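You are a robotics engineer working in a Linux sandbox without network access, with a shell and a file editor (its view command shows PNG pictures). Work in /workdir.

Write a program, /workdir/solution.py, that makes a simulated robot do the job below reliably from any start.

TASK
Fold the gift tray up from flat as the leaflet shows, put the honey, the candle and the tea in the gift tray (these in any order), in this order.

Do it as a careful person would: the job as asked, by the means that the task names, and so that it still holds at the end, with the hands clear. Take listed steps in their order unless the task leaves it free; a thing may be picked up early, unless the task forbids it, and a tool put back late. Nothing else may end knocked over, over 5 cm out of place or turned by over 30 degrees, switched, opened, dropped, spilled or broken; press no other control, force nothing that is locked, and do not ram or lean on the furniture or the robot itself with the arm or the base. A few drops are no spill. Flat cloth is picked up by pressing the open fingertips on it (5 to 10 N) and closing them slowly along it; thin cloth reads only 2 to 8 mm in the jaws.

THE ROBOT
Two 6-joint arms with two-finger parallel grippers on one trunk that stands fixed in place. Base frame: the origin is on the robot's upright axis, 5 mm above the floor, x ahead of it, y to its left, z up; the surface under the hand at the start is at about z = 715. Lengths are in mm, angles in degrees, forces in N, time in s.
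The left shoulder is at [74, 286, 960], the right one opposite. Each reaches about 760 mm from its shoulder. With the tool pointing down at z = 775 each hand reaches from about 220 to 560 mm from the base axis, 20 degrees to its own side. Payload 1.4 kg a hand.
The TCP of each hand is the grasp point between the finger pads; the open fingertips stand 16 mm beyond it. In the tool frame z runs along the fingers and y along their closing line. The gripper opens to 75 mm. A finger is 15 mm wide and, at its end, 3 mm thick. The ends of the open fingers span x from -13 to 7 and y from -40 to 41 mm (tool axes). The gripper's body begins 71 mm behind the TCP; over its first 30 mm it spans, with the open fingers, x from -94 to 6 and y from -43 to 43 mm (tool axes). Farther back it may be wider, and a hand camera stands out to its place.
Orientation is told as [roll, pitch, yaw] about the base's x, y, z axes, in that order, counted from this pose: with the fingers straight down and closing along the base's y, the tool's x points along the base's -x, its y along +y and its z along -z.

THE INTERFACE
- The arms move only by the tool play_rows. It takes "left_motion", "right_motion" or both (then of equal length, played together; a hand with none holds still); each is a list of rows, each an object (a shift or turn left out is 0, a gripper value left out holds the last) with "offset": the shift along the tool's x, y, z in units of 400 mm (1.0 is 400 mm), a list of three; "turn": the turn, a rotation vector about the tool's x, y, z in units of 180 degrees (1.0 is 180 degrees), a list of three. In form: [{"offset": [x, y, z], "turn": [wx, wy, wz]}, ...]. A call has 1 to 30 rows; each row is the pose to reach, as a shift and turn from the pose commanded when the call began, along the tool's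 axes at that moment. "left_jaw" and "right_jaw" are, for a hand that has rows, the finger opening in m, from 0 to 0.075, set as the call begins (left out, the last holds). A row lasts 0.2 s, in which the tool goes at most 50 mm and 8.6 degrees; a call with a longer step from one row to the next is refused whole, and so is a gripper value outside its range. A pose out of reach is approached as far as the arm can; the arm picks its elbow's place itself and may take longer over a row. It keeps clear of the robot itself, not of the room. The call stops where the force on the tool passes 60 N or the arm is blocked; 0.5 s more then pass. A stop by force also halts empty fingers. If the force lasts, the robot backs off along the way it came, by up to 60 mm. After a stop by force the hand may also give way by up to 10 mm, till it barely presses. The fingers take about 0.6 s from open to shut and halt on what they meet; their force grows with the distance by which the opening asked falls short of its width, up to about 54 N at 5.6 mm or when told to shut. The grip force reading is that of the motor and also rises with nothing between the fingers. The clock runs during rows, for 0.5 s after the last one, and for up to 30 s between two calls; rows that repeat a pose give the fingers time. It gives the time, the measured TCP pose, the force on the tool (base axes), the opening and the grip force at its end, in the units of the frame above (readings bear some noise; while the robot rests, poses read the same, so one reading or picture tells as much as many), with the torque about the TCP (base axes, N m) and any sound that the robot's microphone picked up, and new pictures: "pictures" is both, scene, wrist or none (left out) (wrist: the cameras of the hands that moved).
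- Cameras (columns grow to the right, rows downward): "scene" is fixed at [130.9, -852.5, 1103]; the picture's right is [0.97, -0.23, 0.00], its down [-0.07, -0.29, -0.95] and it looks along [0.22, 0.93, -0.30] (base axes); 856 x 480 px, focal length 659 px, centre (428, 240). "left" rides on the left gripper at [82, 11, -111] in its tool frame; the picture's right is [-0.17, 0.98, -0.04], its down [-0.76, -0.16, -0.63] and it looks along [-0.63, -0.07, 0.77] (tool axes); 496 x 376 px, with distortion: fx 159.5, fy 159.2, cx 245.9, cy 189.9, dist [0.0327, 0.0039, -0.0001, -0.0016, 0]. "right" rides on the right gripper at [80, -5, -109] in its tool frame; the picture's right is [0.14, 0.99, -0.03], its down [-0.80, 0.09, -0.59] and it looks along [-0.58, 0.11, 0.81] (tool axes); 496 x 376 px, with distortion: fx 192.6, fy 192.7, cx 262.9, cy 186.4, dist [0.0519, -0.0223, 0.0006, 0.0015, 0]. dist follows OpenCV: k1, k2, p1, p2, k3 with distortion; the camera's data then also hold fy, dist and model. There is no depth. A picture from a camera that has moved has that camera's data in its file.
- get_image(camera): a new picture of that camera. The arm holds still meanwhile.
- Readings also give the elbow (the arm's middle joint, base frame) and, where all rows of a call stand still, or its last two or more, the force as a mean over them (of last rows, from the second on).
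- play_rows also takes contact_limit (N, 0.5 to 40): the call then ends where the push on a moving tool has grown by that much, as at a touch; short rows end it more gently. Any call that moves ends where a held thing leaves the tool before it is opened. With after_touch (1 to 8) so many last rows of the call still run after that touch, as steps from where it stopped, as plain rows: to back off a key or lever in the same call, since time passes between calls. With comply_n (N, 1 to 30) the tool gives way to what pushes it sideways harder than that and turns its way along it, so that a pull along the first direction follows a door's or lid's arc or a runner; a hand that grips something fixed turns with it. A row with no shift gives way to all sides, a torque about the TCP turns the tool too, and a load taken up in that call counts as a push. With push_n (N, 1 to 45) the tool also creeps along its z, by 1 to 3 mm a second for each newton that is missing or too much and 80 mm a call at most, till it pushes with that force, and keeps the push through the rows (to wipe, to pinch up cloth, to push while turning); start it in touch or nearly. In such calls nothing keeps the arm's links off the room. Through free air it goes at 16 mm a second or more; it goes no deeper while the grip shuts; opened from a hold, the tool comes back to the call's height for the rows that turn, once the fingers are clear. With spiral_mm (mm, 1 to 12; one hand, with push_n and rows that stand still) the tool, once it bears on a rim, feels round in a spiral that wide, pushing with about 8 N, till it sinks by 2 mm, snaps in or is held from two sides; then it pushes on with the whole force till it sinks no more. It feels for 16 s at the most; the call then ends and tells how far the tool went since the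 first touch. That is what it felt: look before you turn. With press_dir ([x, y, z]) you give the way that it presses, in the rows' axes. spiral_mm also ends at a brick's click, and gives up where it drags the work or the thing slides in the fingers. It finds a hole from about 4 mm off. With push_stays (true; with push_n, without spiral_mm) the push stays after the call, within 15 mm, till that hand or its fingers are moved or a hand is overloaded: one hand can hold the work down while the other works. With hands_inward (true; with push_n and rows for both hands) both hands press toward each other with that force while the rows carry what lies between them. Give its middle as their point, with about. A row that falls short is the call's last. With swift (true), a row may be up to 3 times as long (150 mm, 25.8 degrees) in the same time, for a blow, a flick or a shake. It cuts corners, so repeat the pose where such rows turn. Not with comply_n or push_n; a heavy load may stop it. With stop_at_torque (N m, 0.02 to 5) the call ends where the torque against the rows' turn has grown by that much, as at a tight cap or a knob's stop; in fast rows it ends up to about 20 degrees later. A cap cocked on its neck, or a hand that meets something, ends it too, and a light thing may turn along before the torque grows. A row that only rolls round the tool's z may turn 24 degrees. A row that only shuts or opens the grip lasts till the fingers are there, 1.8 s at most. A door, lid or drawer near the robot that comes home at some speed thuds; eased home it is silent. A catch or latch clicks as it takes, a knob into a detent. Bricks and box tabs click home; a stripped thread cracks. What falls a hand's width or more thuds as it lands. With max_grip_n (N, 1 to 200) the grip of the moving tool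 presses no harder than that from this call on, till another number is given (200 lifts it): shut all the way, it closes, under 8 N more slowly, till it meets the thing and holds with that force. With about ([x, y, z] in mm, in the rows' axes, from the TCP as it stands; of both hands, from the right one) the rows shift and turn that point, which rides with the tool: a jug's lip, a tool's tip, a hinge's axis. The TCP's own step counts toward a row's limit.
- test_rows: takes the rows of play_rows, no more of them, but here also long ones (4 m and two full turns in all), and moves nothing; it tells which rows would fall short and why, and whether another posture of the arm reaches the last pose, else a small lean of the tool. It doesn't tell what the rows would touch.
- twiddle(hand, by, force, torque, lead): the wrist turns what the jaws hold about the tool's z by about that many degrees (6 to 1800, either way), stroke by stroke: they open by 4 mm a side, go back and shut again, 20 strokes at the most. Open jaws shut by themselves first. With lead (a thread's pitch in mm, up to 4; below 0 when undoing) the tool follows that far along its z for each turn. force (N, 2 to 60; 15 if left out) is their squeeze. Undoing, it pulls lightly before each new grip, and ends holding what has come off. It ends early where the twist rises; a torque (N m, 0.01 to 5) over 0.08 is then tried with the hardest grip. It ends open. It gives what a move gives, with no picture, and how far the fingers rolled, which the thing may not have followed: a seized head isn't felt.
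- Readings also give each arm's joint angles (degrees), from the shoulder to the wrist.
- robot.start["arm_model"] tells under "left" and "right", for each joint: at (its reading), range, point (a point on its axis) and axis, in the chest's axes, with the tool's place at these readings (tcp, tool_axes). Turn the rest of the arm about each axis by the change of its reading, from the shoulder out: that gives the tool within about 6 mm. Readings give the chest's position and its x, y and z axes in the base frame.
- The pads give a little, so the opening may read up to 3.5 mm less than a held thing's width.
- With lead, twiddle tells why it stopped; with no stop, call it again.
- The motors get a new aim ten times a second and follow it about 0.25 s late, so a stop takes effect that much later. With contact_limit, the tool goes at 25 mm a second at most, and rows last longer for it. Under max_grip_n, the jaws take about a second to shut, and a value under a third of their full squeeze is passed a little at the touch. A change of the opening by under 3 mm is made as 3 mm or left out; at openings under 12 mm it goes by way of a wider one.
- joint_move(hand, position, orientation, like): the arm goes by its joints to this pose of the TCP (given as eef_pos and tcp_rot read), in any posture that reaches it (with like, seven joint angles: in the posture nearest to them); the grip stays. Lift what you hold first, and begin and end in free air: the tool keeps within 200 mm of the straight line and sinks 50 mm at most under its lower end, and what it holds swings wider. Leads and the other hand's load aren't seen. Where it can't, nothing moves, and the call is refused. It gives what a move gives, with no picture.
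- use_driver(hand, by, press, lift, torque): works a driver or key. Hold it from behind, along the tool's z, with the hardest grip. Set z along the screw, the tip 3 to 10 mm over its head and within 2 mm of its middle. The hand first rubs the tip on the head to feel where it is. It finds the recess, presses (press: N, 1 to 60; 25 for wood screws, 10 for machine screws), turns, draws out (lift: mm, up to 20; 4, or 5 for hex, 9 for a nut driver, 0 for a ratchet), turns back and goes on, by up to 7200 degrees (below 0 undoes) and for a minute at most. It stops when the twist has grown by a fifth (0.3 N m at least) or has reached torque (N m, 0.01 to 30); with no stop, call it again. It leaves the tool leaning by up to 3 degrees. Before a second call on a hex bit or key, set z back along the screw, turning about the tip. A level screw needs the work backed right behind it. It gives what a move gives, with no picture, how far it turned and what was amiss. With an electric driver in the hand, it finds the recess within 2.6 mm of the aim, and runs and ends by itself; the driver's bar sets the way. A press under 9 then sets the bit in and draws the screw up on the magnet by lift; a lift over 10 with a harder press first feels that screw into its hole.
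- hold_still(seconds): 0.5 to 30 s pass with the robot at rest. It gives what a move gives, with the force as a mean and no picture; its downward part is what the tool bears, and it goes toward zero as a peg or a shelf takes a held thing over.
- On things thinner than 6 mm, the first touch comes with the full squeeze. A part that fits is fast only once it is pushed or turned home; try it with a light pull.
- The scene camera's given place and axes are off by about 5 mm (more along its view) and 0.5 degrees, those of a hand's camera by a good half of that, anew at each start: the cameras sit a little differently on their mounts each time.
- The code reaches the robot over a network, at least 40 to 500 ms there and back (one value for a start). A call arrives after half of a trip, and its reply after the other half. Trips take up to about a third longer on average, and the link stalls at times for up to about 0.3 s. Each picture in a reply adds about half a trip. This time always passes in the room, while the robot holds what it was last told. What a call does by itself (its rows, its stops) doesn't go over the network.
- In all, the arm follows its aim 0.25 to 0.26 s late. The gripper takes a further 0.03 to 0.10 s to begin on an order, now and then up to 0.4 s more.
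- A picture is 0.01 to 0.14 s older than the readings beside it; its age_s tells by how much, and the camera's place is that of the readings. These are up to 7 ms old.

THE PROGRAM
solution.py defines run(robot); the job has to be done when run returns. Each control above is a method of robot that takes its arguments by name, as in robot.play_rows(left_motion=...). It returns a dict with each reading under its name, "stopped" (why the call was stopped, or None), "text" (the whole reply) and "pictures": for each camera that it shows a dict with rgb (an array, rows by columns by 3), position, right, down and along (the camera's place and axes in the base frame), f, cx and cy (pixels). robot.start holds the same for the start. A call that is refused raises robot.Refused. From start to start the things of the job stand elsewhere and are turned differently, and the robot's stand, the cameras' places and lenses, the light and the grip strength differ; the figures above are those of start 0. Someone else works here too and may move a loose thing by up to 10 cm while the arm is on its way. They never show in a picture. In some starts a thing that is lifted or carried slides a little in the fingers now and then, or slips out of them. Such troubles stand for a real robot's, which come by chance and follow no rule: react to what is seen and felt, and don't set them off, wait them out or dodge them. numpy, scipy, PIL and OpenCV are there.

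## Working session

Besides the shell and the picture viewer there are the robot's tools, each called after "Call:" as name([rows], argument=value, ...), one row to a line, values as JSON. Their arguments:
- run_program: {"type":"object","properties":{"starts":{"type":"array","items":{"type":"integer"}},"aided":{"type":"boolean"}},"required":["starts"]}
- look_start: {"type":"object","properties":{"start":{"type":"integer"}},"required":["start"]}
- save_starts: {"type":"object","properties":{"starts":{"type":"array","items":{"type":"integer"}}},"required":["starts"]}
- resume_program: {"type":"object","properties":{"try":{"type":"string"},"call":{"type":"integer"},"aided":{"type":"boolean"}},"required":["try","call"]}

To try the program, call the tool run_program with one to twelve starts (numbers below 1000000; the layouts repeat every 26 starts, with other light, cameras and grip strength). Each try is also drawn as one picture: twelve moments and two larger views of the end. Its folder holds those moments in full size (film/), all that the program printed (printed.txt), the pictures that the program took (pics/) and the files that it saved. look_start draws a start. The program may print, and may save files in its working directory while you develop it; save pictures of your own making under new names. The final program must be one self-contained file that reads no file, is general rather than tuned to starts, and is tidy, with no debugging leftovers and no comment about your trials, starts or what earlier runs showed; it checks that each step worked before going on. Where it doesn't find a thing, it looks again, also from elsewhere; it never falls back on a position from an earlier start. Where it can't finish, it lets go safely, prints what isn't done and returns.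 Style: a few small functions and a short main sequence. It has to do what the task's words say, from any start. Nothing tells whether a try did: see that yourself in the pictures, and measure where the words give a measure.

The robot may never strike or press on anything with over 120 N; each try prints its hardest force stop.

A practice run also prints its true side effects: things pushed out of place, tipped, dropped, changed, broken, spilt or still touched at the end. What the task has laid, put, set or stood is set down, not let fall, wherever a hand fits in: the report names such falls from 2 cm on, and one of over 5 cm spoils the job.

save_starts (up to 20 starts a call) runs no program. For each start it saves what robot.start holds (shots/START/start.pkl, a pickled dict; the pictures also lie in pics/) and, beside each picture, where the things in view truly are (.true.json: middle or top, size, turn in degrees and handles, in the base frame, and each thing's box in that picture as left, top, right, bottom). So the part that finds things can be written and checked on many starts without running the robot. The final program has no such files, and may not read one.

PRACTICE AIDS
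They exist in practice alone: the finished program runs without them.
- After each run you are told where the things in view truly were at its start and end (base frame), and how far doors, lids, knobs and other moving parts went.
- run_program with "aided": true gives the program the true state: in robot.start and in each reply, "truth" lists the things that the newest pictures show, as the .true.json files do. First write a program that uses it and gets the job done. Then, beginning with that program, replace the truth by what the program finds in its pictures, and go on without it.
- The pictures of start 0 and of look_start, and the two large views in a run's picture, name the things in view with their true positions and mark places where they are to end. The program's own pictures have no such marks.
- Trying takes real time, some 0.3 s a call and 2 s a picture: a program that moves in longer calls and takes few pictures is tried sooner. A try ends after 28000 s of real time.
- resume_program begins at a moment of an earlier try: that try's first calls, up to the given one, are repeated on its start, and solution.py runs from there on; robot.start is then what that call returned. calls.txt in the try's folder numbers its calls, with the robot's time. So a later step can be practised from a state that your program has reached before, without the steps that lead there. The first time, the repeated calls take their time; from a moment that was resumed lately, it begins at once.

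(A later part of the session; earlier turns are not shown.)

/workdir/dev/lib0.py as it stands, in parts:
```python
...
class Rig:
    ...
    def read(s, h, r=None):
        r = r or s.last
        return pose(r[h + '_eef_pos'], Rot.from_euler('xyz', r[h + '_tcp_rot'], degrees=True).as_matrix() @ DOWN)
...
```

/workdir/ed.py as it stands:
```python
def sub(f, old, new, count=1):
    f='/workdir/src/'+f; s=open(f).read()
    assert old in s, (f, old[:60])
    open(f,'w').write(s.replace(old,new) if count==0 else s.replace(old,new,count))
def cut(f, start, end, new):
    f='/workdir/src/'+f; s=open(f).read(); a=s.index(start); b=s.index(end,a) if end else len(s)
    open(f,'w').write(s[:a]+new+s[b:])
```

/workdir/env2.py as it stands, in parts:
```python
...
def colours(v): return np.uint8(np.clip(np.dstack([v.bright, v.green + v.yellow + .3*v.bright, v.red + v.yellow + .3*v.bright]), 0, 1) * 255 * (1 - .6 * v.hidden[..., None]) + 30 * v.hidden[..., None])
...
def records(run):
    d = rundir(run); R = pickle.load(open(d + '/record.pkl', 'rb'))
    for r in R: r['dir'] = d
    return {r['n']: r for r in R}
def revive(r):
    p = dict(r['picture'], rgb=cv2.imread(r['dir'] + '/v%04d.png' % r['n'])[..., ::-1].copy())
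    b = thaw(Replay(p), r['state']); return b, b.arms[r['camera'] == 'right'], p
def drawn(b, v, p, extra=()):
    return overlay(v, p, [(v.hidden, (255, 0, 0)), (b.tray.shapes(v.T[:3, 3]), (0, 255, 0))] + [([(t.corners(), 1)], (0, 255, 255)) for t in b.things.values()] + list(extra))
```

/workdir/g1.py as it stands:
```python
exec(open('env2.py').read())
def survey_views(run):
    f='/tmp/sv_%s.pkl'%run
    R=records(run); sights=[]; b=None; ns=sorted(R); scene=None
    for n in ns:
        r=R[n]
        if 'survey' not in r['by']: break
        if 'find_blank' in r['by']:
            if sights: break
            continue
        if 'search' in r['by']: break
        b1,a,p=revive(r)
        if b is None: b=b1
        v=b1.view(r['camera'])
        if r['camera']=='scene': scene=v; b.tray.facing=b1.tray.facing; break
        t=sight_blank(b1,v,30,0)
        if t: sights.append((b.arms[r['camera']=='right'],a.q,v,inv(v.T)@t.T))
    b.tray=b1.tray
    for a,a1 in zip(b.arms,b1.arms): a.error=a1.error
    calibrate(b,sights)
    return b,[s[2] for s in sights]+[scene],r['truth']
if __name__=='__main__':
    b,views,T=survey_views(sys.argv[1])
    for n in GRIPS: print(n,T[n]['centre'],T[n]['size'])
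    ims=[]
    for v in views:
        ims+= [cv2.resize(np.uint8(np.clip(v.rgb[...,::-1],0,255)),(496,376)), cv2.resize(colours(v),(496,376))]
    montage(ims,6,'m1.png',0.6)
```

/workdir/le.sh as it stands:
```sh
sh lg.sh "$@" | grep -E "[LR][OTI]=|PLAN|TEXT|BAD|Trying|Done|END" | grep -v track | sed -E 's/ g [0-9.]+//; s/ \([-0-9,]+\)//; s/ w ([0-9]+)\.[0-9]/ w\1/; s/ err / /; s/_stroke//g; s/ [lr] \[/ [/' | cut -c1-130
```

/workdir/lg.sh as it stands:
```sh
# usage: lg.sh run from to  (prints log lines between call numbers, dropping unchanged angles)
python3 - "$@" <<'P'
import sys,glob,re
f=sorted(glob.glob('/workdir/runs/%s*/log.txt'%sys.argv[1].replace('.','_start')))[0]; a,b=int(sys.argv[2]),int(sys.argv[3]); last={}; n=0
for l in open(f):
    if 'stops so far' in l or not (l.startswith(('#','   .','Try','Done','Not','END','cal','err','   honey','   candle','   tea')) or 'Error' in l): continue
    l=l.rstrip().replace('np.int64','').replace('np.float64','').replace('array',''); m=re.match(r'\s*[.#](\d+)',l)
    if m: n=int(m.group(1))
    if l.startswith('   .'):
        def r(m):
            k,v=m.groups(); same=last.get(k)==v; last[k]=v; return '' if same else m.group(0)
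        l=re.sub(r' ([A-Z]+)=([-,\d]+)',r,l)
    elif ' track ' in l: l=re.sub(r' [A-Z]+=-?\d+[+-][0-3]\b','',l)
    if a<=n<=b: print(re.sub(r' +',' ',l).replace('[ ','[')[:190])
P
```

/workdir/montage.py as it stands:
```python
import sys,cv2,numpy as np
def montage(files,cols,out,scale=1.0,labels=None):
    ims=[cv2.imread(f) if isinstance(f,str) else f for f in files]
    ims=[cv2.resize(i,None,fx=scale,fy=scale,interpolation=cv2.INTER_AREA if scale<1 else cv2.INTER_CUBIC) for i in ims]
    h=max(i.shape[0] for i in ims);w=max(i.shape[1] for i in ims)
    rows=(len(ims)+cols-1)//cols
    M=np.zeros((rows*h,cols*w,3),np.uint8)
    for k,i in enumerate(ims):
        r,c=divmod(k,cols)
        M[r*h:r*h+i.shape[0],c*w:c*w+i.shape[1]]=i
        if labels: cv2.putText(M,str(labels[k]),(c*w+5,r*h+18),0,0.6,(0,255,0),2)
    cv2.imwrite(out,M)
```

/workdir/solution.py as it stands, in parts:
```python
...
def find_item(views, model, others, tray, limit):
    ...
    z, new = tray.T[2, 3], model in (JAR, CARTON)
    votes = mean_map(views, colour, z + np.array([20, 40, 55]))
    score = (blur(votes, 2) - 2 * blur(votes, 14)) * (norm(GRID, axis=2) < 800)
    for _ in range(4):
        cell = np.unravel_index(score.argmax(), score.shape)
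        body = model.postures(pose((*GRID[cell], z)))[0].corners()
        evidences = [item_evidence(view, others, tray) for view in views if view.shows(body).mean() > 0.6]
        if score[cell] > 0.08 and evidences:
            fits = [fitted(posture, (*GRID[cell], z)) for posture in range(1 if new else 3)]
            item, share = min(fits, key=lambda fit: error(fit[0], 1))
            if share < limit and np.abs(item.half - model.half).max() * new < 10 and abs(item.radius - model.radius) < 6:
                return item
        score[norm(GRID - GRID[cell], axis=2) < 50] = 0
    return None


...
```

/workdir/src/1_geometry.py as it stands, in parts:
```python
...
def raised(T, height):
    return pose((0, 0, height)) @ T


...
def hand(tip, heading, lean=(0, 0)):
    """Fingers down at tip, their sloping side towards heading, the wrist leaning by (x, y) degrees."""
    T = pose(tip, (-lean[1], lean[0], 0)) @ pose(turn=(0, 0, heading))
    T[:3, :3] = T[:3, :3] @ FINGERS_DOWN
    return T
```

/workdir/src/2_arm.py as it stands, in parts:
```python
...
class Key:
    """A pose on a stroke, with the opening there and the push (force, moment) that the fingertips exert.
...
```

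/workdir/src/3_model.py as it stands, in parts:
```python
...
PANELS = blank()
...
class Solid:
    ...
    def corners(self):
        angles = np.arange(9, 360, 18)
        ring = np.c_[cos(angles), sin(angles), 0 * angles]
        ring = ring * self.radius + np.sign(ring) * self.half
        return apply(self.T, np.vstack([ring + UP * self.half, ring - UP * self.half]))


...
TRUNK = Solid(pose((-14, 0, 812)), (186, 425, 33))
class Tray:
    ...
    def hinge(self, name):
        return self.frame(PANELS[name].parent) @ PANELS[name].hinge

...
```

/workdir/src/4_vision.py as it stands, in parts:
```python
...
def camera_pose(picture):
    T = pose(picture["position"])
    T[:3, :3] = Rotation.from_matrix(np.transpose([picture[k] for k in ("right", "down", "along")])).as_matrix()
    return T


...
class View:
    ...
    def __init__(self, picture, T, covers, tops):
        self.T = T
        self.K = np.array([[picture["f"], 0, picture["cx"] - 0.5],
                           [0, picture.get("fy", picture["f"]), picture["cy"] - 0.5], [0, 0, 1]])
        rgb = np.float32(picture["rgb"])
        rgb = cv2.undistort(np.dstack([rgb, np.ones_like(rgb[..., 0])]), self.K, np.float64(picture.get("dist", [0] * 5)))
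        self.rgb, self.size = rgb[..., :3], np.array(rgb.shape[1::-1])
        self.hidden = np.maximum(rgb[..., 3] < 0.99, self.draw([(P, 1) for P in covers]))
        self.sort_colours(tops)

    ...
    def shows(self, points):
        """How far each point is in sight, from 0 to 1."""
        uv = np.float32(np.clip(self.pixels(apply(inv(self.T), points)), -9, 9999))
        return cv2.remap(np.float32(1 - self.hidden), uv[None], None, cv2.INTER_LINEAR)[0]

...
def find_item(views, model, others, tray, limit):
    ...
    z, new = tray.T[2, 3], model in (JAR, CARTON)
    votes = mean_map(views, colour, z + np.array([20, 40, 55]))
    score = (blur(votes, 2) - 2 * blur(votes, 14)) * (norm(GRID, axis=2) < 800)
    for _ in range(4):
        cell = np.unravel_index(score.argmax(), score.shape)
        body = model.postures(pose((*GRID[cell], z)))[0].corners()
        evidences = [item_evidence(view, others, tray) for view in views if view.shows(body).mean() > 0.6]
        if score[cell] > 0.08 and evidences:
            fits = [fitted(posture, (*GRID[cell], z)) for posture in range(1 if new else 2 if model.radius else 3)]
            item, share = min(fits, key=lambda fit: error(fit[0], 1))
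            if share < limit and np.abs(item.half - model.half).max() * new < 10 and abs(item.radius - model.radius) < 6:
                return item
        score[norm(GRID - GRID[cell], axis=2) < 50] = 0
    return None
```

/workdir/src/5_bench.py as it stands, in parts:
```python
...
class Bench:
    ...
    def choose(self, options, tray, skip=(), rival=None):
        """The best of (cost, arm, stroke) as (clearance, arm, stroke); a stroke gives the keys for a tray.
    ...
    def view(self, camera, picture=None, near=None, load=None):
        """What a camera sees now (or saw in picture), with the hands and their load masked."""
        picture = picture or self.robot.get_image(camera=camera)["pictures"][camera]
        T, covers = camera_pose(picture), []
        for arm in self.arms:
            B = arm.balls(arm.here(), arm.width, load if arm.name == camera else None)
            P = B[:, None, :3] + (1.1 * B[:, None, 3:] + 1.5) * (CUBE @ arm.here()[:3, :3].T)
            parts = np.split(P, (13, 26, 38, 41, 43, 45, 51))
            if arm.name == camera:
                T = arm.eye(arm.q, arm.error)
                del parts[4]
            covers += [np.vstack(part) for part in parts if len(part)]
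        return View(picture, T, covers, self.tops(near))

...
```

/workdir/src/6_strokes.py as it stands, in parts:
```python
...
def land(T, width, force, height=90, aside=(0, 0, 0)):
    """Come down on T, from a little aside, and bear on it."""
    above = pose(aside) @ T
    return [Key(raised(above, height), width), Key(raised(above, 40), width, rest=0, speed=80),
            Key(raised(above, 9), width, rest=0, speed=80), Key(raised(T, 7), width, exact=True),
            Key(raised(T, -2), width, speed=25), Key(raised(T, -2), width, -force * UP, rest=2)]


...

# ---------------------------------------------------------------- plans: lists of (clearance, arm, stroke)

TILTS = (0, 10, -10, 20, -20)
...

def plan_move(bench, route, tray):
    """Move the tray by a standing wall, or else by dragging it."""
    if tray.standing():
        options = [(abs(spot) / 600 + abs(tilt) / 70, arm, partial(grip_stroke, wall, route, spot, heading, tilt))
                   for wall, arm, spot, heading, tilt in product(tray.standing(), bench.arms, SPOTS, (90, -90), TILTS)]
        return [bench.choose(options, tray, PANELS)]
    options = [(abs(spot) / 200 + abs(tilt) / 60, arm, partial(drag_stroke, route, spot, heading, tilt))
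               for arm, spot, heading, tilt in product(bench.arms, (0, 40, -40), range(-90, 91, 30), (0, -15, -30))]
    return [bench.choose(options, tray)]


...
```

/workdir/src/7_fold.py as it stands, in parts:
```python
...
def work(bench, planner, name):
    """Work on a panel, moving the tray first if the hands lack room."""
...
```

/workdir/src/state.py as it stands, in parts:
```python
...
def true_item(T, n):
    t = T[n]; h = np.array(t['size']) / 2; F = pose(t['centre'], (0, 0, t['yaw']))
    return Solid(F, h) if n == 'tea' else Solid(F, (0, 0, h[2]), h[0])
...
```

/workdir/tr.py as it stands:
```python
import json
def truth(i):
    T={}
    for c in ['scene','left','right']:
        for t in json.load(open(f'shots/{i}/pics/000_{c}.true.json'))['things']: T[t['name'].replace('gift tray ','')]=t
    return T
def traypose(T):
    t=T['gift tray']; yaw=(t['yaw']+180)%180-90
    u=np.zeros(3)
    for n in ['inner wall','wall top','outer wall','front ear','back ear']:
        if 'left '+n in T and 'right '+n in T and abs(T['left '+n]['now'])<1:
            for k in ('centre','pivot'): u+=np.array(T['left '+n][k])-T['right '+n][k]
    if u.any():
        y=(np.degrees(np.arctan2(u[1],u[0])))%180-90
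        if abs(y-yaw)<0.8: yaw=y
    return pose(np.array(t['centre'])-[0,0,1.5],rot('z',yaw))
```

```bash
cd /workdir && python3 - <<'E'
from ed import *
sub('4_vision.py','''range(1 if new else 3)]''','''range(1 if new else 2 if model.radius else 3)]''')
E
V=1 python3 g2.py 091.19; python3 g1.py 091.19
```

```text
091.19
    cand 0.50 [ 385. -195.] -> [ 389.7 -217.2] [56.1 40.  77.4] 0.0 share 0.042 n8
    cand 0.50 [ 389.7 -217.2] -> [ 389.4 -217.3] [56.2 40.  77.5] 0.0 share 0.043 n8
    cand 0.63 [ 435. -140.] -> [ 437.7 -137.4] [ 0.   0.  63.7] 22.5 share 0.019 n9
    cand 0.63 [ 437.7 -137.4] -> [ 438.  -137.4] [ 0.   0.  63.6] 22.5 share 0.020 n9
    cand 0.34 [155. 500.] -> [150.4 488.2] [ 0.   0.  62.6] 20.2 share 0.182 n2
    cand 0.34 [150.4 488.2] -> [151.1 487.5] [ 0.   0.  63.1] 20.1 share 0.179 n2
    cand 0.48 [ 385. -195.] -> [ 389.7 -217.1] [56.1 40.  77.4] 0.0 share 0.041 n8
    cand 0.48 [ 389.7 -217.1] -> [ 390.  -217.3] [56.1 40.  77.3] 0.0 share 0.041 n8
    cand 0.63 [ 435. -140.] -> [ 437.9 -137.4] [ 0.   0.  63.5] 22.6 share 0.020 n9
    cand 0.63 [ 437.9 -137.4] -> [ 438.  -137.4] [ 0.   0.  63.6] 22.5 share 0.021 n9
    cand 0.34 [155. 500.] -> [150.4 488.2] [ 0.   0.  62.6] 20.2 share 0.182 n2
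    cand 0.34 [150.4 488.2] -> [151.1 487.5] [ 0.   0.  63.1] 20.1 share 0.179 n2
    cand 0.14 [ 165. -390.] -> [ 170.8 -397.5] [ 0.   0.  66.2] 23.2 share 0.266 n3
    cand 0.14 [ 170.8 -397.5] -> [ 170.6 -399.7] [ 0.   0.  66.5] 23.1 share 0.264 n3
    cand 0.11 [ 195. -155.] -> [ 199.9 -158.7] [ 0.   0.  66.6] 22.6 share 0.369 n7
    cand 0.11 [ 199.9 -158.7] -> [ 201.4 -160.3] [ 0.   0.  66.7] 22.7 share 0.370 n7
    cand 0.09 [160.  -5.] -> [172.6 -13.9] [ 0.   0.  65.8] 19.9 share 0.255 n8
    cand 0.09 [172.6 -13.9] -> [173.  -16.3] [ 0.   0.  66.2] 19.9 share 0.251 n8
  FAIL missing
   candle (441,-131,-107) d[-1.  -0.7 -1.7] size[ 0.   0.  -3.4] r2.0 yaw0 tilt0
   tea (390,-208,-89) d[ 2.  -3.6 -1.8] size[ 2.1  0.  -2.7] r0.0 yaw0 tilt0
honey [145.0, 478.0, 742.0] [46.0, 46.0, 57.0]
candle [441.0, -131.0, 747.0] [41.0, 41.0, 67.0]
tea [390.0, -208.0, 754.0] [54.0, 40.0, 80.0]
```

```bash
cd /workdir && cat > g3.py <<'E'
exec(open('env2.py').read())
R=records(sys.argv[1]); ims=[]
for n in sorted(R):
    if int(sys.argv[2])<=n<=int(sys.argv[3]):
        b,a,p=revive(R[n]); v=b.view(R[n]['camera']); T=R[n]['truth']; it=true_item(T,sys.argv[4])
        if v.shows(it.corners()).mean()>0.2:
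            im=drawn(b,v,p,[([(it.corners(),1)],(255,0,255))]); cv2.putText(im,str(n),(5,30),0,1,(255,255,255),2); ims+=[cv2.resize(im,(496,376)),cv2.resize(colours(v),(496,376))]
montage(ims,4,'m1.png',0.8)
E
python3 g3.py 091.19 0 58 honey; sh le.sh 091.20 346 482
```

```text
#346 t744 PLAN 1.0 r hold [] + 1.0 l end ['left outer', 90, 0, 42]
 .369 [-4 189 23] [-4 4 -4] F [-1 1 2] w0 LO=1 LT=44 LI=2
 .370 [-9 165 10] [-9 2 -3] F [0 4 2] w0 LO=3 LT=55 LI=4
 .371 [-9 162 20] [-9 6 -9] F [2 5 -2] w0 LO=12 LI=2
 .372 [-10 156 38] [-10 10 -6] F [-1 4 -2] w14 BW=88 LBE=83 LO=36 LT=54
 .373 [-7 157 48] [-7 10 -6] F [0 0 -1] w44 FW=88 BW=86 LFE=86 LBE=84 LO=51 LT=49
 .374 [-5 140 60] [-5 7 -6] F [0 2 -3] w44 LFE=87 LBE=86 LO=63
 .375 [-5 121 64] [-5 6 -5] F [-3 3 1] w44 LFE=88 LBE=87 LO=76
 .376 [-5 103 61] [-5 3 -1] F [-3 2 2] w44 LFE=89 LBE=89 LO=90 LT=51 LI=3
 .377 [-5 97 50] [-5 5 0] F [-1 3 3] w44 LFE=90 LBE=90 LT=77 LI=7
 .378 [-4 87 39] [-4 -2 3] F [-4 2 2] w44 LT=95 LI=9
 .379 [-3 85 28] [-3 -3 6] F [-3 3 5] w41 LFE=89 LBE=89 LO=89 LT=99 LI=28
 .380 [-2 94 20] [-2 2 7] F [0 0 6] w26 LT=98 LI=54
 .381 [-2 96 13] [-2 1 -4] F [-3 5 0] w39 LI=58
 .382 [-1 99 14] [-1 2 -3] F [2 -1 -2] w32 LFE=93 LBE=92 LO=90 LT=83 LI=79
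 .383 [-1 102 16] [-1 4 1] F [2 1 -1] w13 LFE=90 LBE=90 LT=68 LI=110
 .384 [0 102 15] [0 3 1] F [3 -2 0] w8 LFE=89 LBE=89 LT=69 LI=111
 .385 [-1 102 16] [-1 0 1] F [-2 6 8] w10 LFE=90 LBE=90 LT=70 LI=110
 .386 [-1 103 17] [-1 -2 1] F [-4 8 13] w14 LT=72 LI=108
 .387 [-1 103 17] [-1 -2 0] F [-2 8 13] w17 LT=74 LI=105
 .388 [-3 103 13] [-3 0 -3] F [3 -3 -2] w28 LFE=89 LBE=89 LO=89 LT=75 LI=103
 .389 [-5 102 12] [-5 3 -3] F [2 -2 0] w8 LO=90 LT=76 LI=104
 .390 [-6 101 12] [-6 0 -2] F [-2 7 8] w10 LFE=90 LBE=90 LT=77 LI=102
#391 TEXT heard: click, click
 .391 [-6 102 13] [-6 -2 -3] F [-3 8 10] w14 LT=80 LI=100
 .392 [-1 103 14] [-1 1 -2] F [3 -2 -1] w27 BW=87 LFE=89 LBE=89 LO=89 LI=98
#396 t824 PLAN 1.0 l hold [] + 1.0 r nudge ['right outer', 0, -90, 0, 8]
 .419 [-1 -218 0] [-1 0 0] F [-3 -16 1] w0 RT=1 RI=1
 .420 [1 -161 63] [1 6 -11] F [1 -1 1] w0 RO=8 RT=69 RI=12
 .421 [3 -169 103] [3 0 4] F [0 1 -1] w0 RT=34
#423 t878 PLAN 1.0 l hold [] + 1.0 r end ['right outer', -90, 0, 42]
 .444 [2 -190 26] [2 -5 -1] F [-3 0 1] w0 RO=2 RT=41 RI=2
 .445 [-3 -163 12] [-3 0 -1] F [0 -3 2] w0 RO=5 RT=53 RI=4
 .446 [-3 -158 25] [-3 -3 -4] F [3 -4 -2] w0 RO=18 RT=52 RI=2
 .447 [-3 -153 40] [-3 -7 -4] F [-1 -3 -2] w14 RBE=83 RO=41 RT=47
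 .448 [-1 -157 49] [-1 -10 -5] F [-1 -1 -2] w44 RFE=86 RBE=85 RO=53 RT=43
 .449 [0 -139 64] [0 -6 -2] F [-1 -2 -1] w44 RFE=87 RBE=86 RO=63 RT=46
 .450 [1 -121 68] [2 -6 -1] F [1 -2 -2] w44 RFE=88 RBE=87 RO=74 RT=48 RI=3
 .451 [1 -100 64] [1 0 2] F [-4 -2 2] w44 RFE=89 RBE=89 RO=90
 .452 [1 -93 53] [1 -1 3] F [-3 -4 3] w44 RFE=90 RBE=90 RT=69 RI=7
 .453 [1 -87 42] [1 2 6] F [-2 -2 3] w44 RT=90 RI=9
 .454 [3 -84 31] [3 4 9] F [-3 -2 5] w41 RT=99 RI=22
#455 TEXT stopped in row 2 (right hand): the held thing left the tool; the commanded pose is now the measured one
 .456 [2 -91 22] [2 1 9] F [-1 -1 6] w28 RI=47
 .457 [1 -95 16] [1 1 -1] F [-3 -3 1] w38 RI=55
 .458 [2 -98 19] [2 -1 2] F [4 2 1] w30 RT=86 RI=74
 .459 [1 -99 18] [1 -1 3] F [2 0 0] w11 RT=69 RI=110
 .460 [1 -99 17] [1 0 3] F [3 2 1] w8 RFE=89 RBE=89 RT=68 RI=111
 .461 [3 -99 17] [3 3 3] F [-2 -5 8] w10 RFE=90 RBE=90 RT=71 RI=108
 .462 [4 -100 18] [4 4 2] F [-2 -5 12] w13 RT=73 RI=106
 .463 [4 -101 18] [4 4 1] F [0 -6 13] w16 RT=77 RI=103
 .464 [0 -106 15] [0 -4 -1] F [3 2 -2] w28 RFE=89 RBE=89 RO=89 RI=101
 .465 [-2 -103 12] [-2 -4 -3] F [4 1 0] w8 RO=90 RT=78 RI=102
#466 TEXT heard: click, click
 .466 [0 -103 15] [0 -1 0] F [-2 -6 7] w10 RFE=90 RBE=90 RT=79 RI=100
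 .467 [0 -104 12] [0 0 -4] F [0 -6 11] w14 RT=81 RI=98
 .468 [1 -105 14] [1 -2 -2] F [2 2 -2] w27 RFE=89 RBE=89 RO=89 RI=97
```

View /workdir/m1.png

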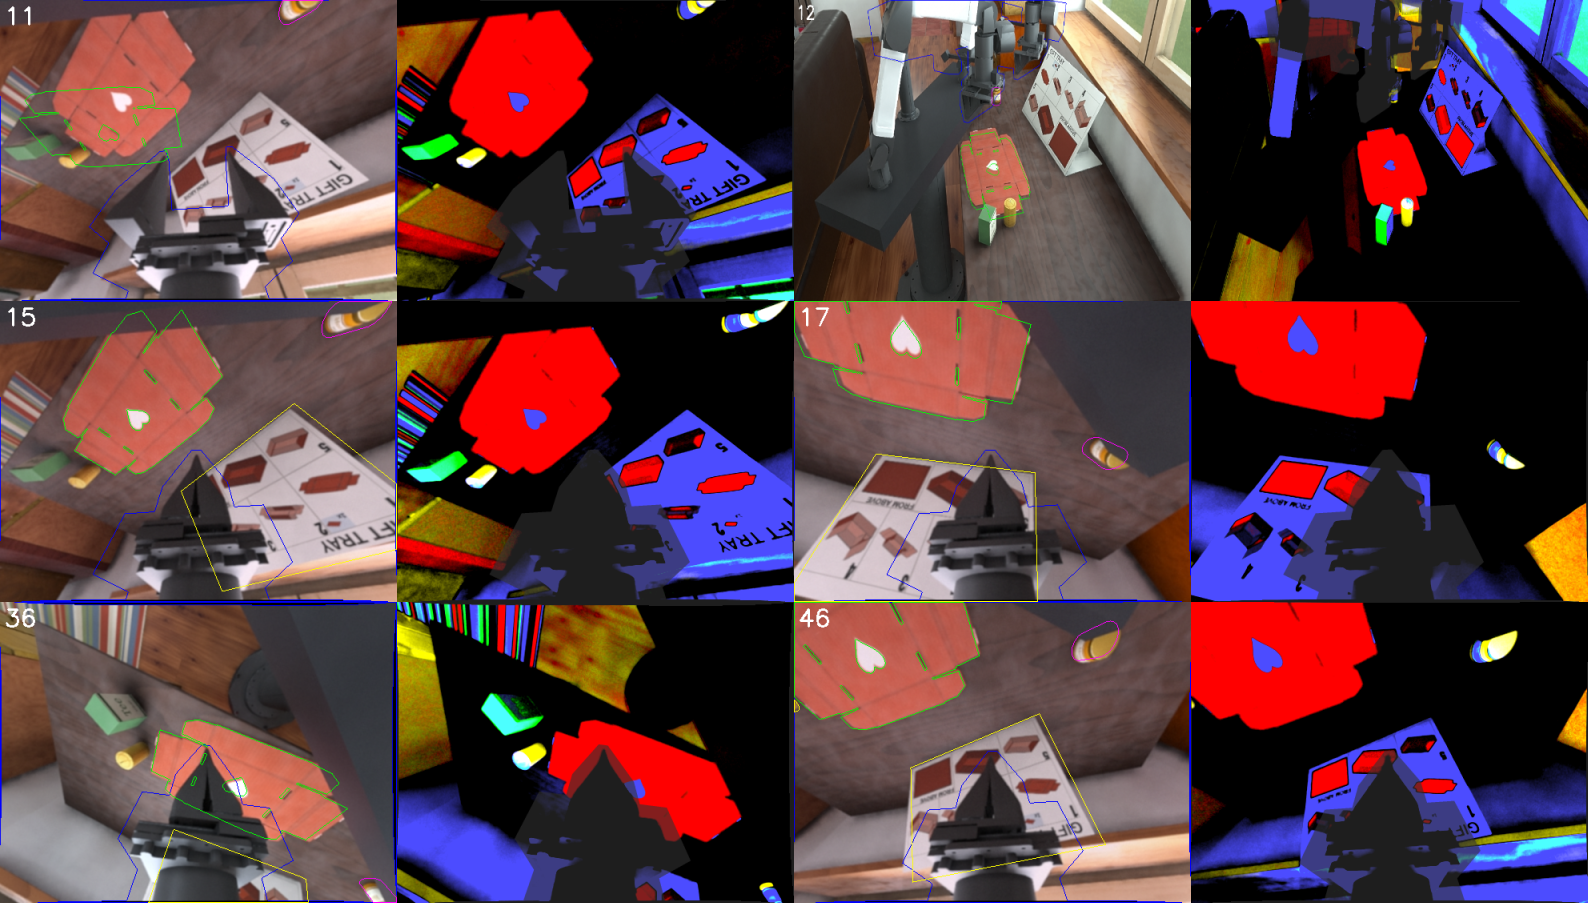

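```bash
cd /workdir && grep -n TRUNK src/*.py; sed -n 76,140p src/3_model.py; grep "STEP\|PLAN" runs/091_start17/log.txt | sed 's/np.int64//g; s/np.float64//g; s/_stroke//g; s/array//g' | grep PLAN | cut -c1-120
```

```text
src/3_model.py:88:TRUNK = Solid(pose((-14, 0, 812)), (186, 425, 33))
src/5_bench.py:42:        scores = [1, score, (TRUNK.gap(A) - 10) / 20, ((B[:, 2] - B[:, 3])[B[:, 3] > 4].min() - tray.T[2, 3]) / 8,

    def corners(self):
        angles = np.arange(9, 360, 18)
        ring = np.c_[cos(angles), sin(angles), 0 * angles]
        ring = ring * self.radius + np.sign(ring) * self.half
        return apply(self.T, np.vstack([ring + UP * self.half, ring - UP * self.half]))


def box_round(T, points):
    return Solid(T @ pose((points.min(0) + points.max(0)) / 2), np.ptp(points, axis=0) / 2)


TRUNK = Solid(pose((-14, 0, 812)), (186, 425, 33))


class Tray:
    """The pose of the base and the angle of each crease. facing tells which way round the printed heart lies."""

    def __init__(self, T, angles=None, facing=1):
        self.T, self.angles, self.facing = T, angles or dict.fromkeys(PANELS, 0.0), facing

    def moved(self, T):
        return Tray(T, dict(self.angles), self.facing)

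    def bent(self, angles):
        return Tray(self.T, {**self.angles, **angles}, self.facing)

    def standing(self):
        return [wall for wall in WALLS if self.angles[wall] > 52]

    def curl(self, name):
        """How far a panel is bent; an end flap counts with all its three creases."""
        return sum(self.angles[n] for n in PANELS if n == name or n in family(name) and "ear" not in n)

    def hinge(self, name):
        return self.frame(PANELS[name].parent) @ PANELS[name].hinge

    def frame(self, name):
        return self.T if name is None else self.hinge(name) @ pose(turn=(0, self.angles[name], 0))

    def rim(self, names=PANELS):
        """Points along the edges of the named panels."""
        return np.vstack([apply(self.frame(n), np.vstack(np.linspace(PANELS[n].corners[:-2:2], PANELS[n].corners[2::2], 9)))
                          for n in names])

    def solids(self, skip=(), above=8):
        frames = [(self.frame(name), panel.corners) for name, panel in PANELS.items() if name not in skip]
        return [box_round(T, P) for T, P in frames if apply(T, P)[:, 2].max() > self.T[2, 3] + above]

    def shapes(self, eye):
        """(convex patch, how red it is) as seen from eye, from the lowest to the highest."""
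        shapes = [(BASE, 1)] + [(HALF_HEART * (self.facing, s, 1), 0) for s in (1, -1)]
        shapes += [(SLOT * (a, b, 1), 0.3) for a, b in product((1, -1), repeat=2)]
        shapes = [(apply(self.T, P), value) for P, value in shapes]
        frames = [(self.frame(name), panel) for name, panel in PANELS.items()]
        for T, panel in sorted(frames, key=lambda f: apply(f[0], f[1].corners)[:, 2].max()):
            shapes.append((apply(T, panel.corners), 1))
            seen_from = (eye - T[:3, 3]) @ T[:3, :3]
            shapes += [(apply(T, face), 0) for face, normal in panel.cuts if normal @ (seen_from - face[0]) > 0]
        return shapes


#43 t71 PLAN 1.0 l wall ['front wall', 0, -90, 0, 40]
#62 t143 PLAN 1.0 l wall ['front wall', 0, -90, 0, 40]
#78 t176 PLAN 1.0 l wall ['front wall', 0, -90, 0, 40]
#95 t209 PLAN 1.0 l grip ['front wall', 0, -90, 0]
#109 t237 PLAN 1.0 l wall ['back wall', 35, 90, 0, 40]
#128 t275 PLAN 1.0 l wall ['back wall', 0, 90, 0, 40]
#145 t309 PLAN 1.0 l wall ['back wall', 0, 90, 0, 40]
#160 t342 PLAN 0.5 r hold [] + 1.0 l crease ['front wall', (65.0), 90, 20, 22]
#188 t394 PLAN 0.7 l hold [] + 1.0 r crease ['back wall', (85.0), -90, 20, 22]
#219 t453 PLAN 0.5 r hold [] + 0.7 l ear ['left front ear', (75), 0, ([12.,  0.])]
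#242 t504 PLAN 0.4 r hold [] + 1.0 l ear ['left back ear', (90), 0, ([0., 0.])]
#251 t526 PLAN 1.0 l hold [] + 0.9 r ear ['right front ear', (-60), 0, ([ -0., -24.])]
#274 t573 PLAN 0.9 l hold [] + 1.0 r ear ['right back ear', (-15), 0, ([-8.5, -8.5])]
#296 t616 PLAN 1.0 l prop ['front wall', 0, -90, 0]
#317 t647 PLAN 1.0 l prop ['back wall', 0, 90, 0]
#335 t668 PLAN 1.0 r hold [] + 1.0 l nudge ['left outer', 0, 90, 0, 8]
#359 t709 PLAN 1.0 l prop ['front wall', 0, -90, 0]
#380 t744 PLAN 1.0 l prop ['back wall', 0, 90, 0]
#398 t765 PLAN 1.0 l hold [] + 1.0 r nudge ['right outer', 0, -90, 0, 8]
#421 t801 PLAN 0.6 l hold [] + 1.0 r end ['right outer', -90, 10, 42]
#469 t877 PLAN 1.0 l prop ['front wall', 35, -90, 0]
#488 t907 PLAN 0.9 l prop ['back wall', 0, -90, 0]
#507 t935 PLAN 1.0 r hold [] + 1.0 l nudge ['left outer', 10, 90, 0, 8]
#531 t978 PLAN 1.0 l grip ['front wall', 0, -90, 0]
#550 t1028 PLAN 0.5 r hold [] + 0.5 l end ['left outer', 90, 10, 42]
#598 t1101 PLAN 1.0 l grip ['front wall', 0, -90, 0]
#617 t1168 PLAN 0.6 l hold [] + 0.3 r end ['right outer', -90, 20, 35]
#662 t1236 PLAN 1.0 l grip ['front wall', 0, -90, 0]
```

```bash
cd /workdir && sh lg.sh 091.17 350 359 | cut -c1-150; sh lg.sh 091.17 436 470 | cut -c1-170;  sh le.sh 091.17 618 662
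```

```text
 .350 l [-2 225 7] err [-1 0 0] F [-1 0 3] w 0.0 g 44.9 (348,144,5)
 .351 l [2 225 7] err [2 0 -1] F [-2 0 1] w 0.0 g 45.8 (348,144,5)
 .352 l [2 225 7] err [2 0 -1] F [2 0 -1] w 0.0 g 45.5 (348,144,5)
 .353 l [-3 225 6] err [-3 0 -1] F [2 0 -2] w 0.0 g 45.3 (348,144,5)
 .354 l [-3 224 -3] err [-3 -1 -3] F [-1 1 4] w 0.0 g 45.3 (348,144,5)
 .355 l [-3 216 -3] err [-3 -2 -3] F [2 14 5] w 0.0 g 45.3 (348,144,5)
 .356 l [-1 151 66] err [-1 -16 -8] F [0 0 -2] w 0.0 g 45.9 (348,144,5) FW=91 LT=3 LI=-1
 .357 l [-1 168 99] err [-1 -1 0] F [1 -1 -1] w 0.0 g 45.6 (348,144,5)
 .358 l [1 248 111] err [1 0 -1] F [0 0 -1] w 0.0 g 45.3 (348,144,5)
#359 track (348,144,5) d[2. 0.7 -0.6] 0.8 tilt0
#359 t709 PLAN 1.0 l prop_stroke ['front wall', 0, -90, 0]
#436 track (346,142,5) d[1.7 0.8 0.1] -0.3 tilt0 BW=77+6 LBE=78+4
 .437 r [-2 -225 84] err [-2 0 -3] F [4 1 0] w 0.0 g 45.5 (346,142,5)
 .438 r [-3 -226 46] err [-3 0 -1] F [0 0 2] w 0.0 g 45.4 (346,142,5)
 .439 r [-3 -226 4] err [-3 -1 -2] F [0 1 2] w 0.0 g 45.5 (346,142,5)
 .440 r [4 -224 8] err [4 2 1] F [0 0 -2] w 0.0 g 45.3 (346,142,5)
 .441 r [2 -225 7] err [2 0 0] F [3 1 -1] w 0.0 g 45.1 (346,142,5)
 .442 r [-1 -225 6] err [-1 1 -1] F [2 1 -1] w 0.0 g 45.2 (346,142,5)
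 .443 r [-2 -207 7] err [-2 -1 -1] F [-1 1 1] w 0.0 g 45.6 (346,142,5)
 .444 r [-5 -191 25] err [-5 -5 -3] F [0 0 2] w 0.0 g 45.4 (346,142,5) RT=43 RI=1
 .445 r [-3 -165 14] err [-3 -1 0] F [-1 -3 2] w 0.0 g 45.0 (346,142,5) RO=4 RT=54 RI=3
 .446 r [-3 -161 23] err [-2 -5 -8] F [1 -5 -3] w 0.0 g 45.2 (346,142,5) RO=12
 .447 r [-4 -156 39] err [-3 -9 -6] F [1 -3 -2] w 15.0 g 0.1 (346,142,5) FW=88 RO=32 RT=61 RI=4
 .448 r [-3 -159 47] err [-3 -11 -8] F [0 -2 -2] w 44.5 g 0.1 (346,142,5) FW=87 RFE=84 RO=48 RT=51 RI=3
 .449 r [-2 -142 61] err [-2 -9 -5] F [1 -2 -2] w 44.5 g 0.0 (346,142,5) FW=86 RFE=85 RO=58 RT=52
 .450 r [-3 -122 66] err [-3 -6 -3] F [-4 -4 0] w 44.5 g 0.1 (346,142,5) RFE=87 RO=72
 .451 r [-3 -102 63] err [-3 -2 0] F [-3 -2 2] w 44.9 g 0.1 (346,142,5) RFE=89 RBE=92 RO=87 RT=54
 .452 r [-3 -95 57] err [-3 -4 6] F [-4 -5 4] w 44.5 g 0.0 (346,142,5) RFE=90 RBE=98 RO=90 RT=61 RI=10
 .453 r [-3 -95 53] err [-3 -6 15] F [-4 -7 8] w 44.5 g 0.1 (346,142,5) RFE=96 RT=56 RI=35
 .454 r [0 -84 37] err [0 4 14] F [-3 -3 6] w 41.5 g 0.0 (346,142,5) RFE=89 RBE=92 RT=38 RI=85
 .455 r [1 -92 35] err [1 1 21] F [-2 -1 13] w 29.6 g 18.8 (346,142,5) BW=78 RBE=90 RO=89 RT=32 RI=103
 .456 r [1 -90 29] err [1 5 12] F [-4 -5 4] w 39.8 g 7.4 (346,142,4) BW=79 RFE=91 RBE=91 RO=90 RT=34 RI=106
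 .457 r [2 -95 31] err [2 2 13] F [2 1 4] w 27.5 g 22.1 (346,143,4) BW=80 RFE=90 RBE=90 RT=40 RI=114
 .458 r [2 -98 32] err [2 0 16] F [0 0 5] w 17.3 g 23.7 (346,143,4) BW=81 RFE=89 RT=47 RI=116
Trying again to close both ends: the right hand is held up above the place where it is to press
 .460 r [3 -98 33] err [0 0 0] F [0 0 0] w 63.6 g 0.1 (346,143,4) RBE=88 RO=86 RT=48 RI=88
 .462 r [3 -98 109] err [0 0 -1] F [0 1 -2] w 63.6 g 0.1 (346,143,4) RFE=84 RBE=84 RO=51 RT=39 RI=66
 .464 r [-99 -484 201] err [0 1 -1] F [3 0 1] w 63.6 g 0.0 (346,143,4)
 .465 l [9 53 7] err [9 -3 2] F [0 1 -1] w 0.0 g 41.4 (346,143,4)
 .466 l [1 53 96] err [1 -2 1] F [0 0 -2] w 0.0 g 41.4 (346,143,4)
 .467 l [-43 203 202] err [0 0 0] F [-1 -1 -1] w 0.0 g 41.4 (346,143,4)
 .468 r [-17 -100 129] err [0 0 -1] F [-2 -3 1] w 0.0 g 42.3 (346,143,4)
#469 track (346,143,4) d[1.9 2.3 -0.3] 1.1 tilt0 RO=51+4 RT=39-40 RI=66+44
#469 t877 PLAN 1.0 l prop_stroke ['front wall', 35, -90, 0]
 .470 r [-106 -486 202] err [-2 0 -1] F [4 -1 1] w 0.0 g 42.7 (346,143,4)
 .626 [-2 66 -2] [-2 4 -5] F [1 1 32] w0 RO=49 RI=65
 .638 [-1 -139 34] [-1 -3 -3] F [5 -2 -2] w0 RO=50
 .639 [0 -138 35] [0 -3 -2] F [5 -2 -2] w54 RFE=88 RBE=87 RO=71
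 .640 [0 -117 57] [0 1 0] F [5 -1 -1] w54 RFE=87 RBE=85 RO=51
 .641 [0 -96 60] [0 -3 0] F [5 -3 -1] w47 RFE=88 RBE=88 RO=77
 .642 [1 -91 55] [1 -3 2] F [2 -1 -1] w43 RFE=89 RO=82
 .643 [0 -92 50] [0 -3 2] F [-6 -1 0] w41 RO=79
 .644 [1 -90 42] [1 -1 4] F [-6 -2 0] w45 RFE=88 RO=77 RT=44 RI=74
 .645 [2 -88 28] [2 1 5] F [-5 -3 2] w42 RFE=89 RBE=89 RO=84 RT=50 RI=87
 .646 [3 -95 23] [3 -2 8] F [-1 -1 3] w28 RO=87 RT=56 RI=96
 .647 [2 -93 20] [2 2 1] F [-5 -3 1] w39 RO=88 RI=99
 .648 [3 -102 22] [3 -6 3] F [4 0 1] w16 RFE=90 RBE=90 RO=90 RT=60 RI=119
 .649 [3 -100 22] [3 -3 5] F [4 -1 0] w10 RT=59
 .650 [4 -101 21] [4 -2 4] F [4 1 0] w8 RI=120
 .651 [3 -99 22] [3 2 6] F [-6 -5 7] w9 RT=63 RI=116
 .652 [3 -100 24] [3 4 6] F [-4 -5 14] w11 BW=88 RT=70 RI=109
#653 TEXT heard: click, click
 .653 [4 -101 24] [4 4 6] F [-7 -6 14] w14 RT=79 RI=100
 .654 [0 -105 20] [0 -3 2] F [6 1 -1] w27 RFE=89 RBE=89 RO=89 RT=78 RI=101
 .655 [-3 -101 16] [-3 -2 -1] F [4 1 -1] w8 BW=89 RT=76 RI=103
 .656 [-3 -99 17] [-3 3 1] F [-4 -5 6] w9 RFE=90 RBE=90 RO=90 RT=77
 .657 [-3 -99 19] [-3 4 2] F [-2 -6 12] w12 RT=78 RI=102
 .658 [-4 -105 18] [-4 -3 0] F [2 1 -2] w28 RFE=89 RBE=89 RO=89 RT=76
#662 t1236 PLAN 1.0 l grip ['front wall', 0, -90, 0]
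```

```bash
cd /workdir && grep TRIAL runs/090_start17/log.txt | cut -c1-200; sh lg.sh 091.17 524 531 | cut -c1-150; for r in 075_start8 075_start9 075_start10 075_start11 077_start14 077_start15 077_start17 091_start16 091_start18 091_start20 091_start21; do echo $r; awk '/PLAN/{p=($0~/nudge/)} p&&/^#[0-9]+ track/{l=$0} /PLAN/{if(q)print substr(l,1,6), l2; q=p} p&&/^#[0-9]+ track/{l2=""; for(i=1;i<=NF;i++) if($i~/^[LR][OTI]=/) l2=l2" "$i}' runs/$r/log.txt; done
```

```text
#367 TRIAL 8 8 1 -2/2(0,1,1) 5/9(1,3,3) 10/14(1,6,6) 15/19(3,6,6) 18/22(5,7,6) 22/26(5,9,8) 26/30(6,10,9) 30/34(7,11,10) 34/38(8,13,12) 37/41(8,15,14)
#383 TRIAL 8 0 1 -2/3(1,1,1) 5/10(1,4,4) 9/14(2,6,5) 13/18(2,7,7) 17/22(3,9,9) 23/28(4,11,10) 26/32(5,12,12) 30/36(5,14,14)
#400 TRIAL 8 -8 1 -2/1(0,0,0) 4/8(2,3,3) 9/13(2,5,5) 14/19(2,8,7) 18/22(2,10,9) 23/26(3,12,11) 29/1(1,0,0)
#413 TRIAL 14 8 0.3 -2/3(1,0,1) 5/10(0,5,6) 10/16(0,8,8) 14/20(0,10,10) 20/26(0,14,14)
#428 TRIAL 14 0 0.3 0/5(0,2,2) 7/12(0,6,6) 11/16(0,8,8) 17/22(0,12,12) 22/27(0,14,15)
#443 TRIAL 14 -8 0.3 -3/0(0,0,0) 5/9(0,4,4) 10/14(0,7,7) 15/19(0,10,10) 21/25(0,13,13) 28/33(0,15,21)
#475 TRIAL 8 8 1 1/10(0,3,8) 6/16(0,6,11) 10/20(0,8,13) 14/23(1,9,14) 18/28(2,11,16) 23/32(3,12,18) 27/37(4,14,19) 31/40(4,16,21) 34/44(4,17,24) 38/48(4,18,31) 41/50(1,18,45) 43/53(0,18,56) 48/57(3,18
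 .524 l [11 224 7] err [1 -1 -1] F [2 0 0] w 0.0 g 33.5 (345,143,4)
 .525 l [6 225 6] err [-4 1 -2] F [3 -1 -2] w 0.0 g 33.3 (345,143,4)
 .526 l [7 225 -2] err [-3 0 -2] F [2 0 4] w 0.0 g 32.8 (345,143,4)
 .527 l [7 218 -3] err [-3 0 -2] F [1 16 6] w 0.0 g 33.7 (345,143,4)
 .528 l [7 160 65] err [-3 -6 -9] F [-1 2 -1] w 0.0 g 33.3 (345,143,4) LO=11 LT=67 LI=12
 .529 l [9 170 97] err [-1 1 -1] F [0 1 -1] w 0.0 g 33.0 (345,143,4) LT=33
 .530 l [11 248 112] err [1 1 0] F [1 0 0] w 0.0 g 33.8 (345,143,4)
#531 track (345,143,4) d[1.6 1.2 -0.3] 1.6 tilt0 RFE=88-7 RO=50+6 RT=39-40 RI=66+35
#531 t978 STEP left outer
#531 t978 PLAN 1.0 l grip_stroke ['front wall', 0, -90, 0]
075_start8
#305 t  LT=25-26 LI=-1+30
#415 t  LO=89+1 LT=90-1 LI=88+2 RO=0+6 RT=38-38 RI=1+35
075_start9
#339 t  LT=36+0
#448 t  LO=89+0 LT=81+8 LI=97-7 RO=5-6 RT=35+2
075_start10
#347 t  LT=36+1
#452 t  LT=36-23 LI=0+29 RT=32+2 RI=1-1
075_start11
#423 t  LT=34+1
#542 t  LO=89+0 LT=82+8 LI=96-7 RO=0+7 RT=37-37 RI=0+32
077_start14
077_start15
#396 t  LT=36+1
#472 t  LO=89+0 LT=87+3 LI=92-2 RT=36+1
077_start17
#360 t  LT=3-4 LI=-1+2
091_start16
#352 t  LT=34+0
#433 t  LO=89+0 LT=92-2 LI=87+3 RO=8-9 RT=34+1
091_start18
#371 t  LO=0+5 LT=39-39 LI=0+36
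#451 t  LO=89+0 LT=86+3 LI=92-2 RO=6-7 RT=27+1
091_start20
#346 t  LT=37+1
#423 t  LO=89+0 LT=80+10 LI=98-9 RT=34+1
091_start21
#372 t  LT=34+1 LI=1-1
#455 t  LO=89+0 LT=92-2 LI=87+3 RO=4-4 RT=37+1
```

```bash
cd /workdir && cat src/1_geometry.py | sed -n 1,85p | grep -n "def hand" -A8; python3 - <<'E'
from ed import *
sub('5_bench.py','T, covers = camera_pose(picture), []','T, covers = camera_pose(picture), [TRUNK.corners()]')
sub('6_strokes.py','''# ---------------------------------------------------------------- plans''','''def seat_stroke(outer, heading, tilt, tray):
    """Press on the top of a shut end, so that its tabs go right home."""
    T = tray.hinge(outer) @ hand((6, 0, 56), heading, (0, tilt))
    return land(T, 0, 16, 60) + [Key(T), Key(raised(T, 60))]


# ---------------------------------------------------------------- plans''')
sub('6_strokes.py','''def plan_move(''','''def plan_seat(bench, outer, tray):
    options = [(abs(tilt) / 50 + abs(turn) / 100, arm, partial(seat_stroke, outer, heading + turn, tilt))
               for arm, heading, turn, tilt in product(bench.arms, (0, 180), (0, 25, -25), TILTS[:3])]
    return [bench.choose(options, tray, PANELS)]


def plan_move(''')
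E
cat > exp.py <<'E'
def experiment(b):
    for outer in b.tabs:
        work(b, plan_seat, outer)
E
sh mk.sh 0 091_start20/s482 exp.py
```

```text
79:def hand(tip, heading, lean=(0, 0)):
80-    """Fingers down at tip, their sloping side towards heading, the wrist leaning by (x, y) degrees."""
81-    T = pose(tip, (-lean[1], lean[0], 0)) @ pose(turn=(0, 0, heading))
82-    T[:3, :3] = T[:3, :3] @ FINGERS_DOWN
83-    return T
84-
85-
```

Call:
resume_program(try="091_start20", call=482, aided=true)

```text
start 20: the program ran to its end; ended at 1024 s after 27 calls; force stops 0; side effects: none; picture: runs/092_start20/film.png
truly, at the start (base frame, mm): gift tray middle [374.0, -103.0, 719.0], turned -99.0 degrees; honey middle [617.0, 187.0, 746.0], turned -144.0 degrees; gift tray inside top [378.0, -104.0, 721.0], turned -99.0 degrees; candle middle [409.0, -374.0, 754.0], turned 73.0 degrees; tea middle [491.0, -378.0, 758.0], turned 142.0 degrees; gift tray left front ear middle [304.0, 39.0, 719.0], turned to 0.0 degrees (shut 90.0, open 0.0); gift tray front wall middle [282.0, -88.0, 719.0], turned to 0.0 degrees (shut 90.0, open 0.0); gift tray left outer wall middle [395.0, 25.0, 719.0], turned to 0.0 degrees (shut 90.0, open 0.0); gift tray left wall top middle [400.0, 55.0, 719.0], turned to 0.0 degrees (shut 90.0, open 0.0); gift tray left inner wall middle [404.0, 84.0, 719.0], turned to 0.0 degrees (shut 90.0, open 0.0); gift tray right outer wall middle [353.0, -231.0, 719.0], turned to 0.0 degrees (shut 90.0, open 0.0); gift tray right wall top middle [349.0, -261.0, 719.0], turned to 0.0 degrees (shut 90.0, open 0.0); gift tray right front ear middle [263.0, -216.0, 719.0], turned to 0.0 degrees (shut 90.0, open 0.0); gift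 tray right inner wall middle [344.0, -290.0, 719.0], turned to 0.0 degrees (shut 90.0, open 0.0); gift tray left back ear middle [486.0, 10.0, 719.0], turned to 0.0 degrees (shut 90.0, open 0.0); gift tray right back ear middle [444.0, -246.0, 719.0], turned to 0.0 degrees (shut 90.0, open 0.0)
truly, at the end (base frame, mm): gift tray middle [374.0, -26.0, 719.0], turned -88.0 degrees; honey middle [617.0, 187.0, 746.0], turned -144.0 degrees; gift tray inside top [378.0, -26.0, 721.0], turned -88.0 degrees; candle middle [409.0, -374.0, 754.0], turned 73.0 degrees; tea middle [491.0, -378.0, 758.0], turned 142.0 degrees; gift tray right wall top middle [378.0, -126.0, 772.0], turned to 90.3 degrees (shut 90.0, open 0.0); gift tray right inner wall middle [378.0, -122.0, 746.0], turned to 89.0 degrees (shut 90.0, open 0.0); gift tray right outer wall middle [378.0, -129.0, 746.0], turned to 89.5 degrees (shut 90.0, open 0.0); gift tray right front ear middle [341.0, -128.0, 745.0], turned to 89.6 degrees (shut 90.0, open 0.0); gift tray right back ear middle [415.0, -125.0, 745.0], turned to 89.6 degrees (shut 90.0, open 0.0); gift tray front wall middle [307.0, -29.0, 746.0], turned to 89.2 degrees (shut 90.0, open 0.0); gift tray back wall middle [441.0, -23.0, 746.0], turned to 89.1 degrees (shut 90.0, open 0.0); gift tray left wall top middle [370.0, 74.0, 772.0], turned to 90.6 degrees (shut 90.0, open 0.0); gift tray left inner wall middle [370.0, 70.0, 746.0], turned to 88.6 degrees (shut 90.0, open 0.0); gift tray left outer wall middle [370.0, 77.0, 746.0], turned to 89.5 degrees (shut 90.0, open 0.0); gift tray left front ear middle [333.0, 73.0, 745.0], turned to 89.6 degrees (shut 90.0, open 0.0)
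truly, parts that move: gift tray left front ear turns from 90 (shut) to 0 (open) degrees: 0 at the start, -69.7 to 153.5 on the way, 89.6 at the end; gift tray front wall turns from 90 (shut) to 0 (open) degrees: 0 at the start, 0 to 158.2 on the way, 89.2 at the end; gift tray left outer wall turns from 90 (shut) to 0 (open) degrees: 0 at the start, 0 to 90.6 on the way, 89.5 at the end; gift tray left wall top turns from 90 (shut) to 0 (open) degrees: 0 at the start, 0 to 99.2 on the way, 90.6 at the end; gift tray left inner wall turns from 90 (shut) to 0 (open) degrees: 0 at the start, -0.2 to 111 on the way, 88.6 at the end; gift tray right outer wall turns from 90 (shut) to 0 (open) degrees: 0 at the start, 0 to 90.5 on the way, 89.5 at the end; gift tray right wall top turns from 90 (shut) to 0 (open) degrees: 0 at the start, 0 to 99.8 on the way, 90.3 at the end; gift tray right front ear turns from 90 (shut) to 0 (open) degrees: 0 at the start, -69.7 to 152.1 on the way, 89.6 at the end
END calls 509 time 1023.8 cpu 4
```

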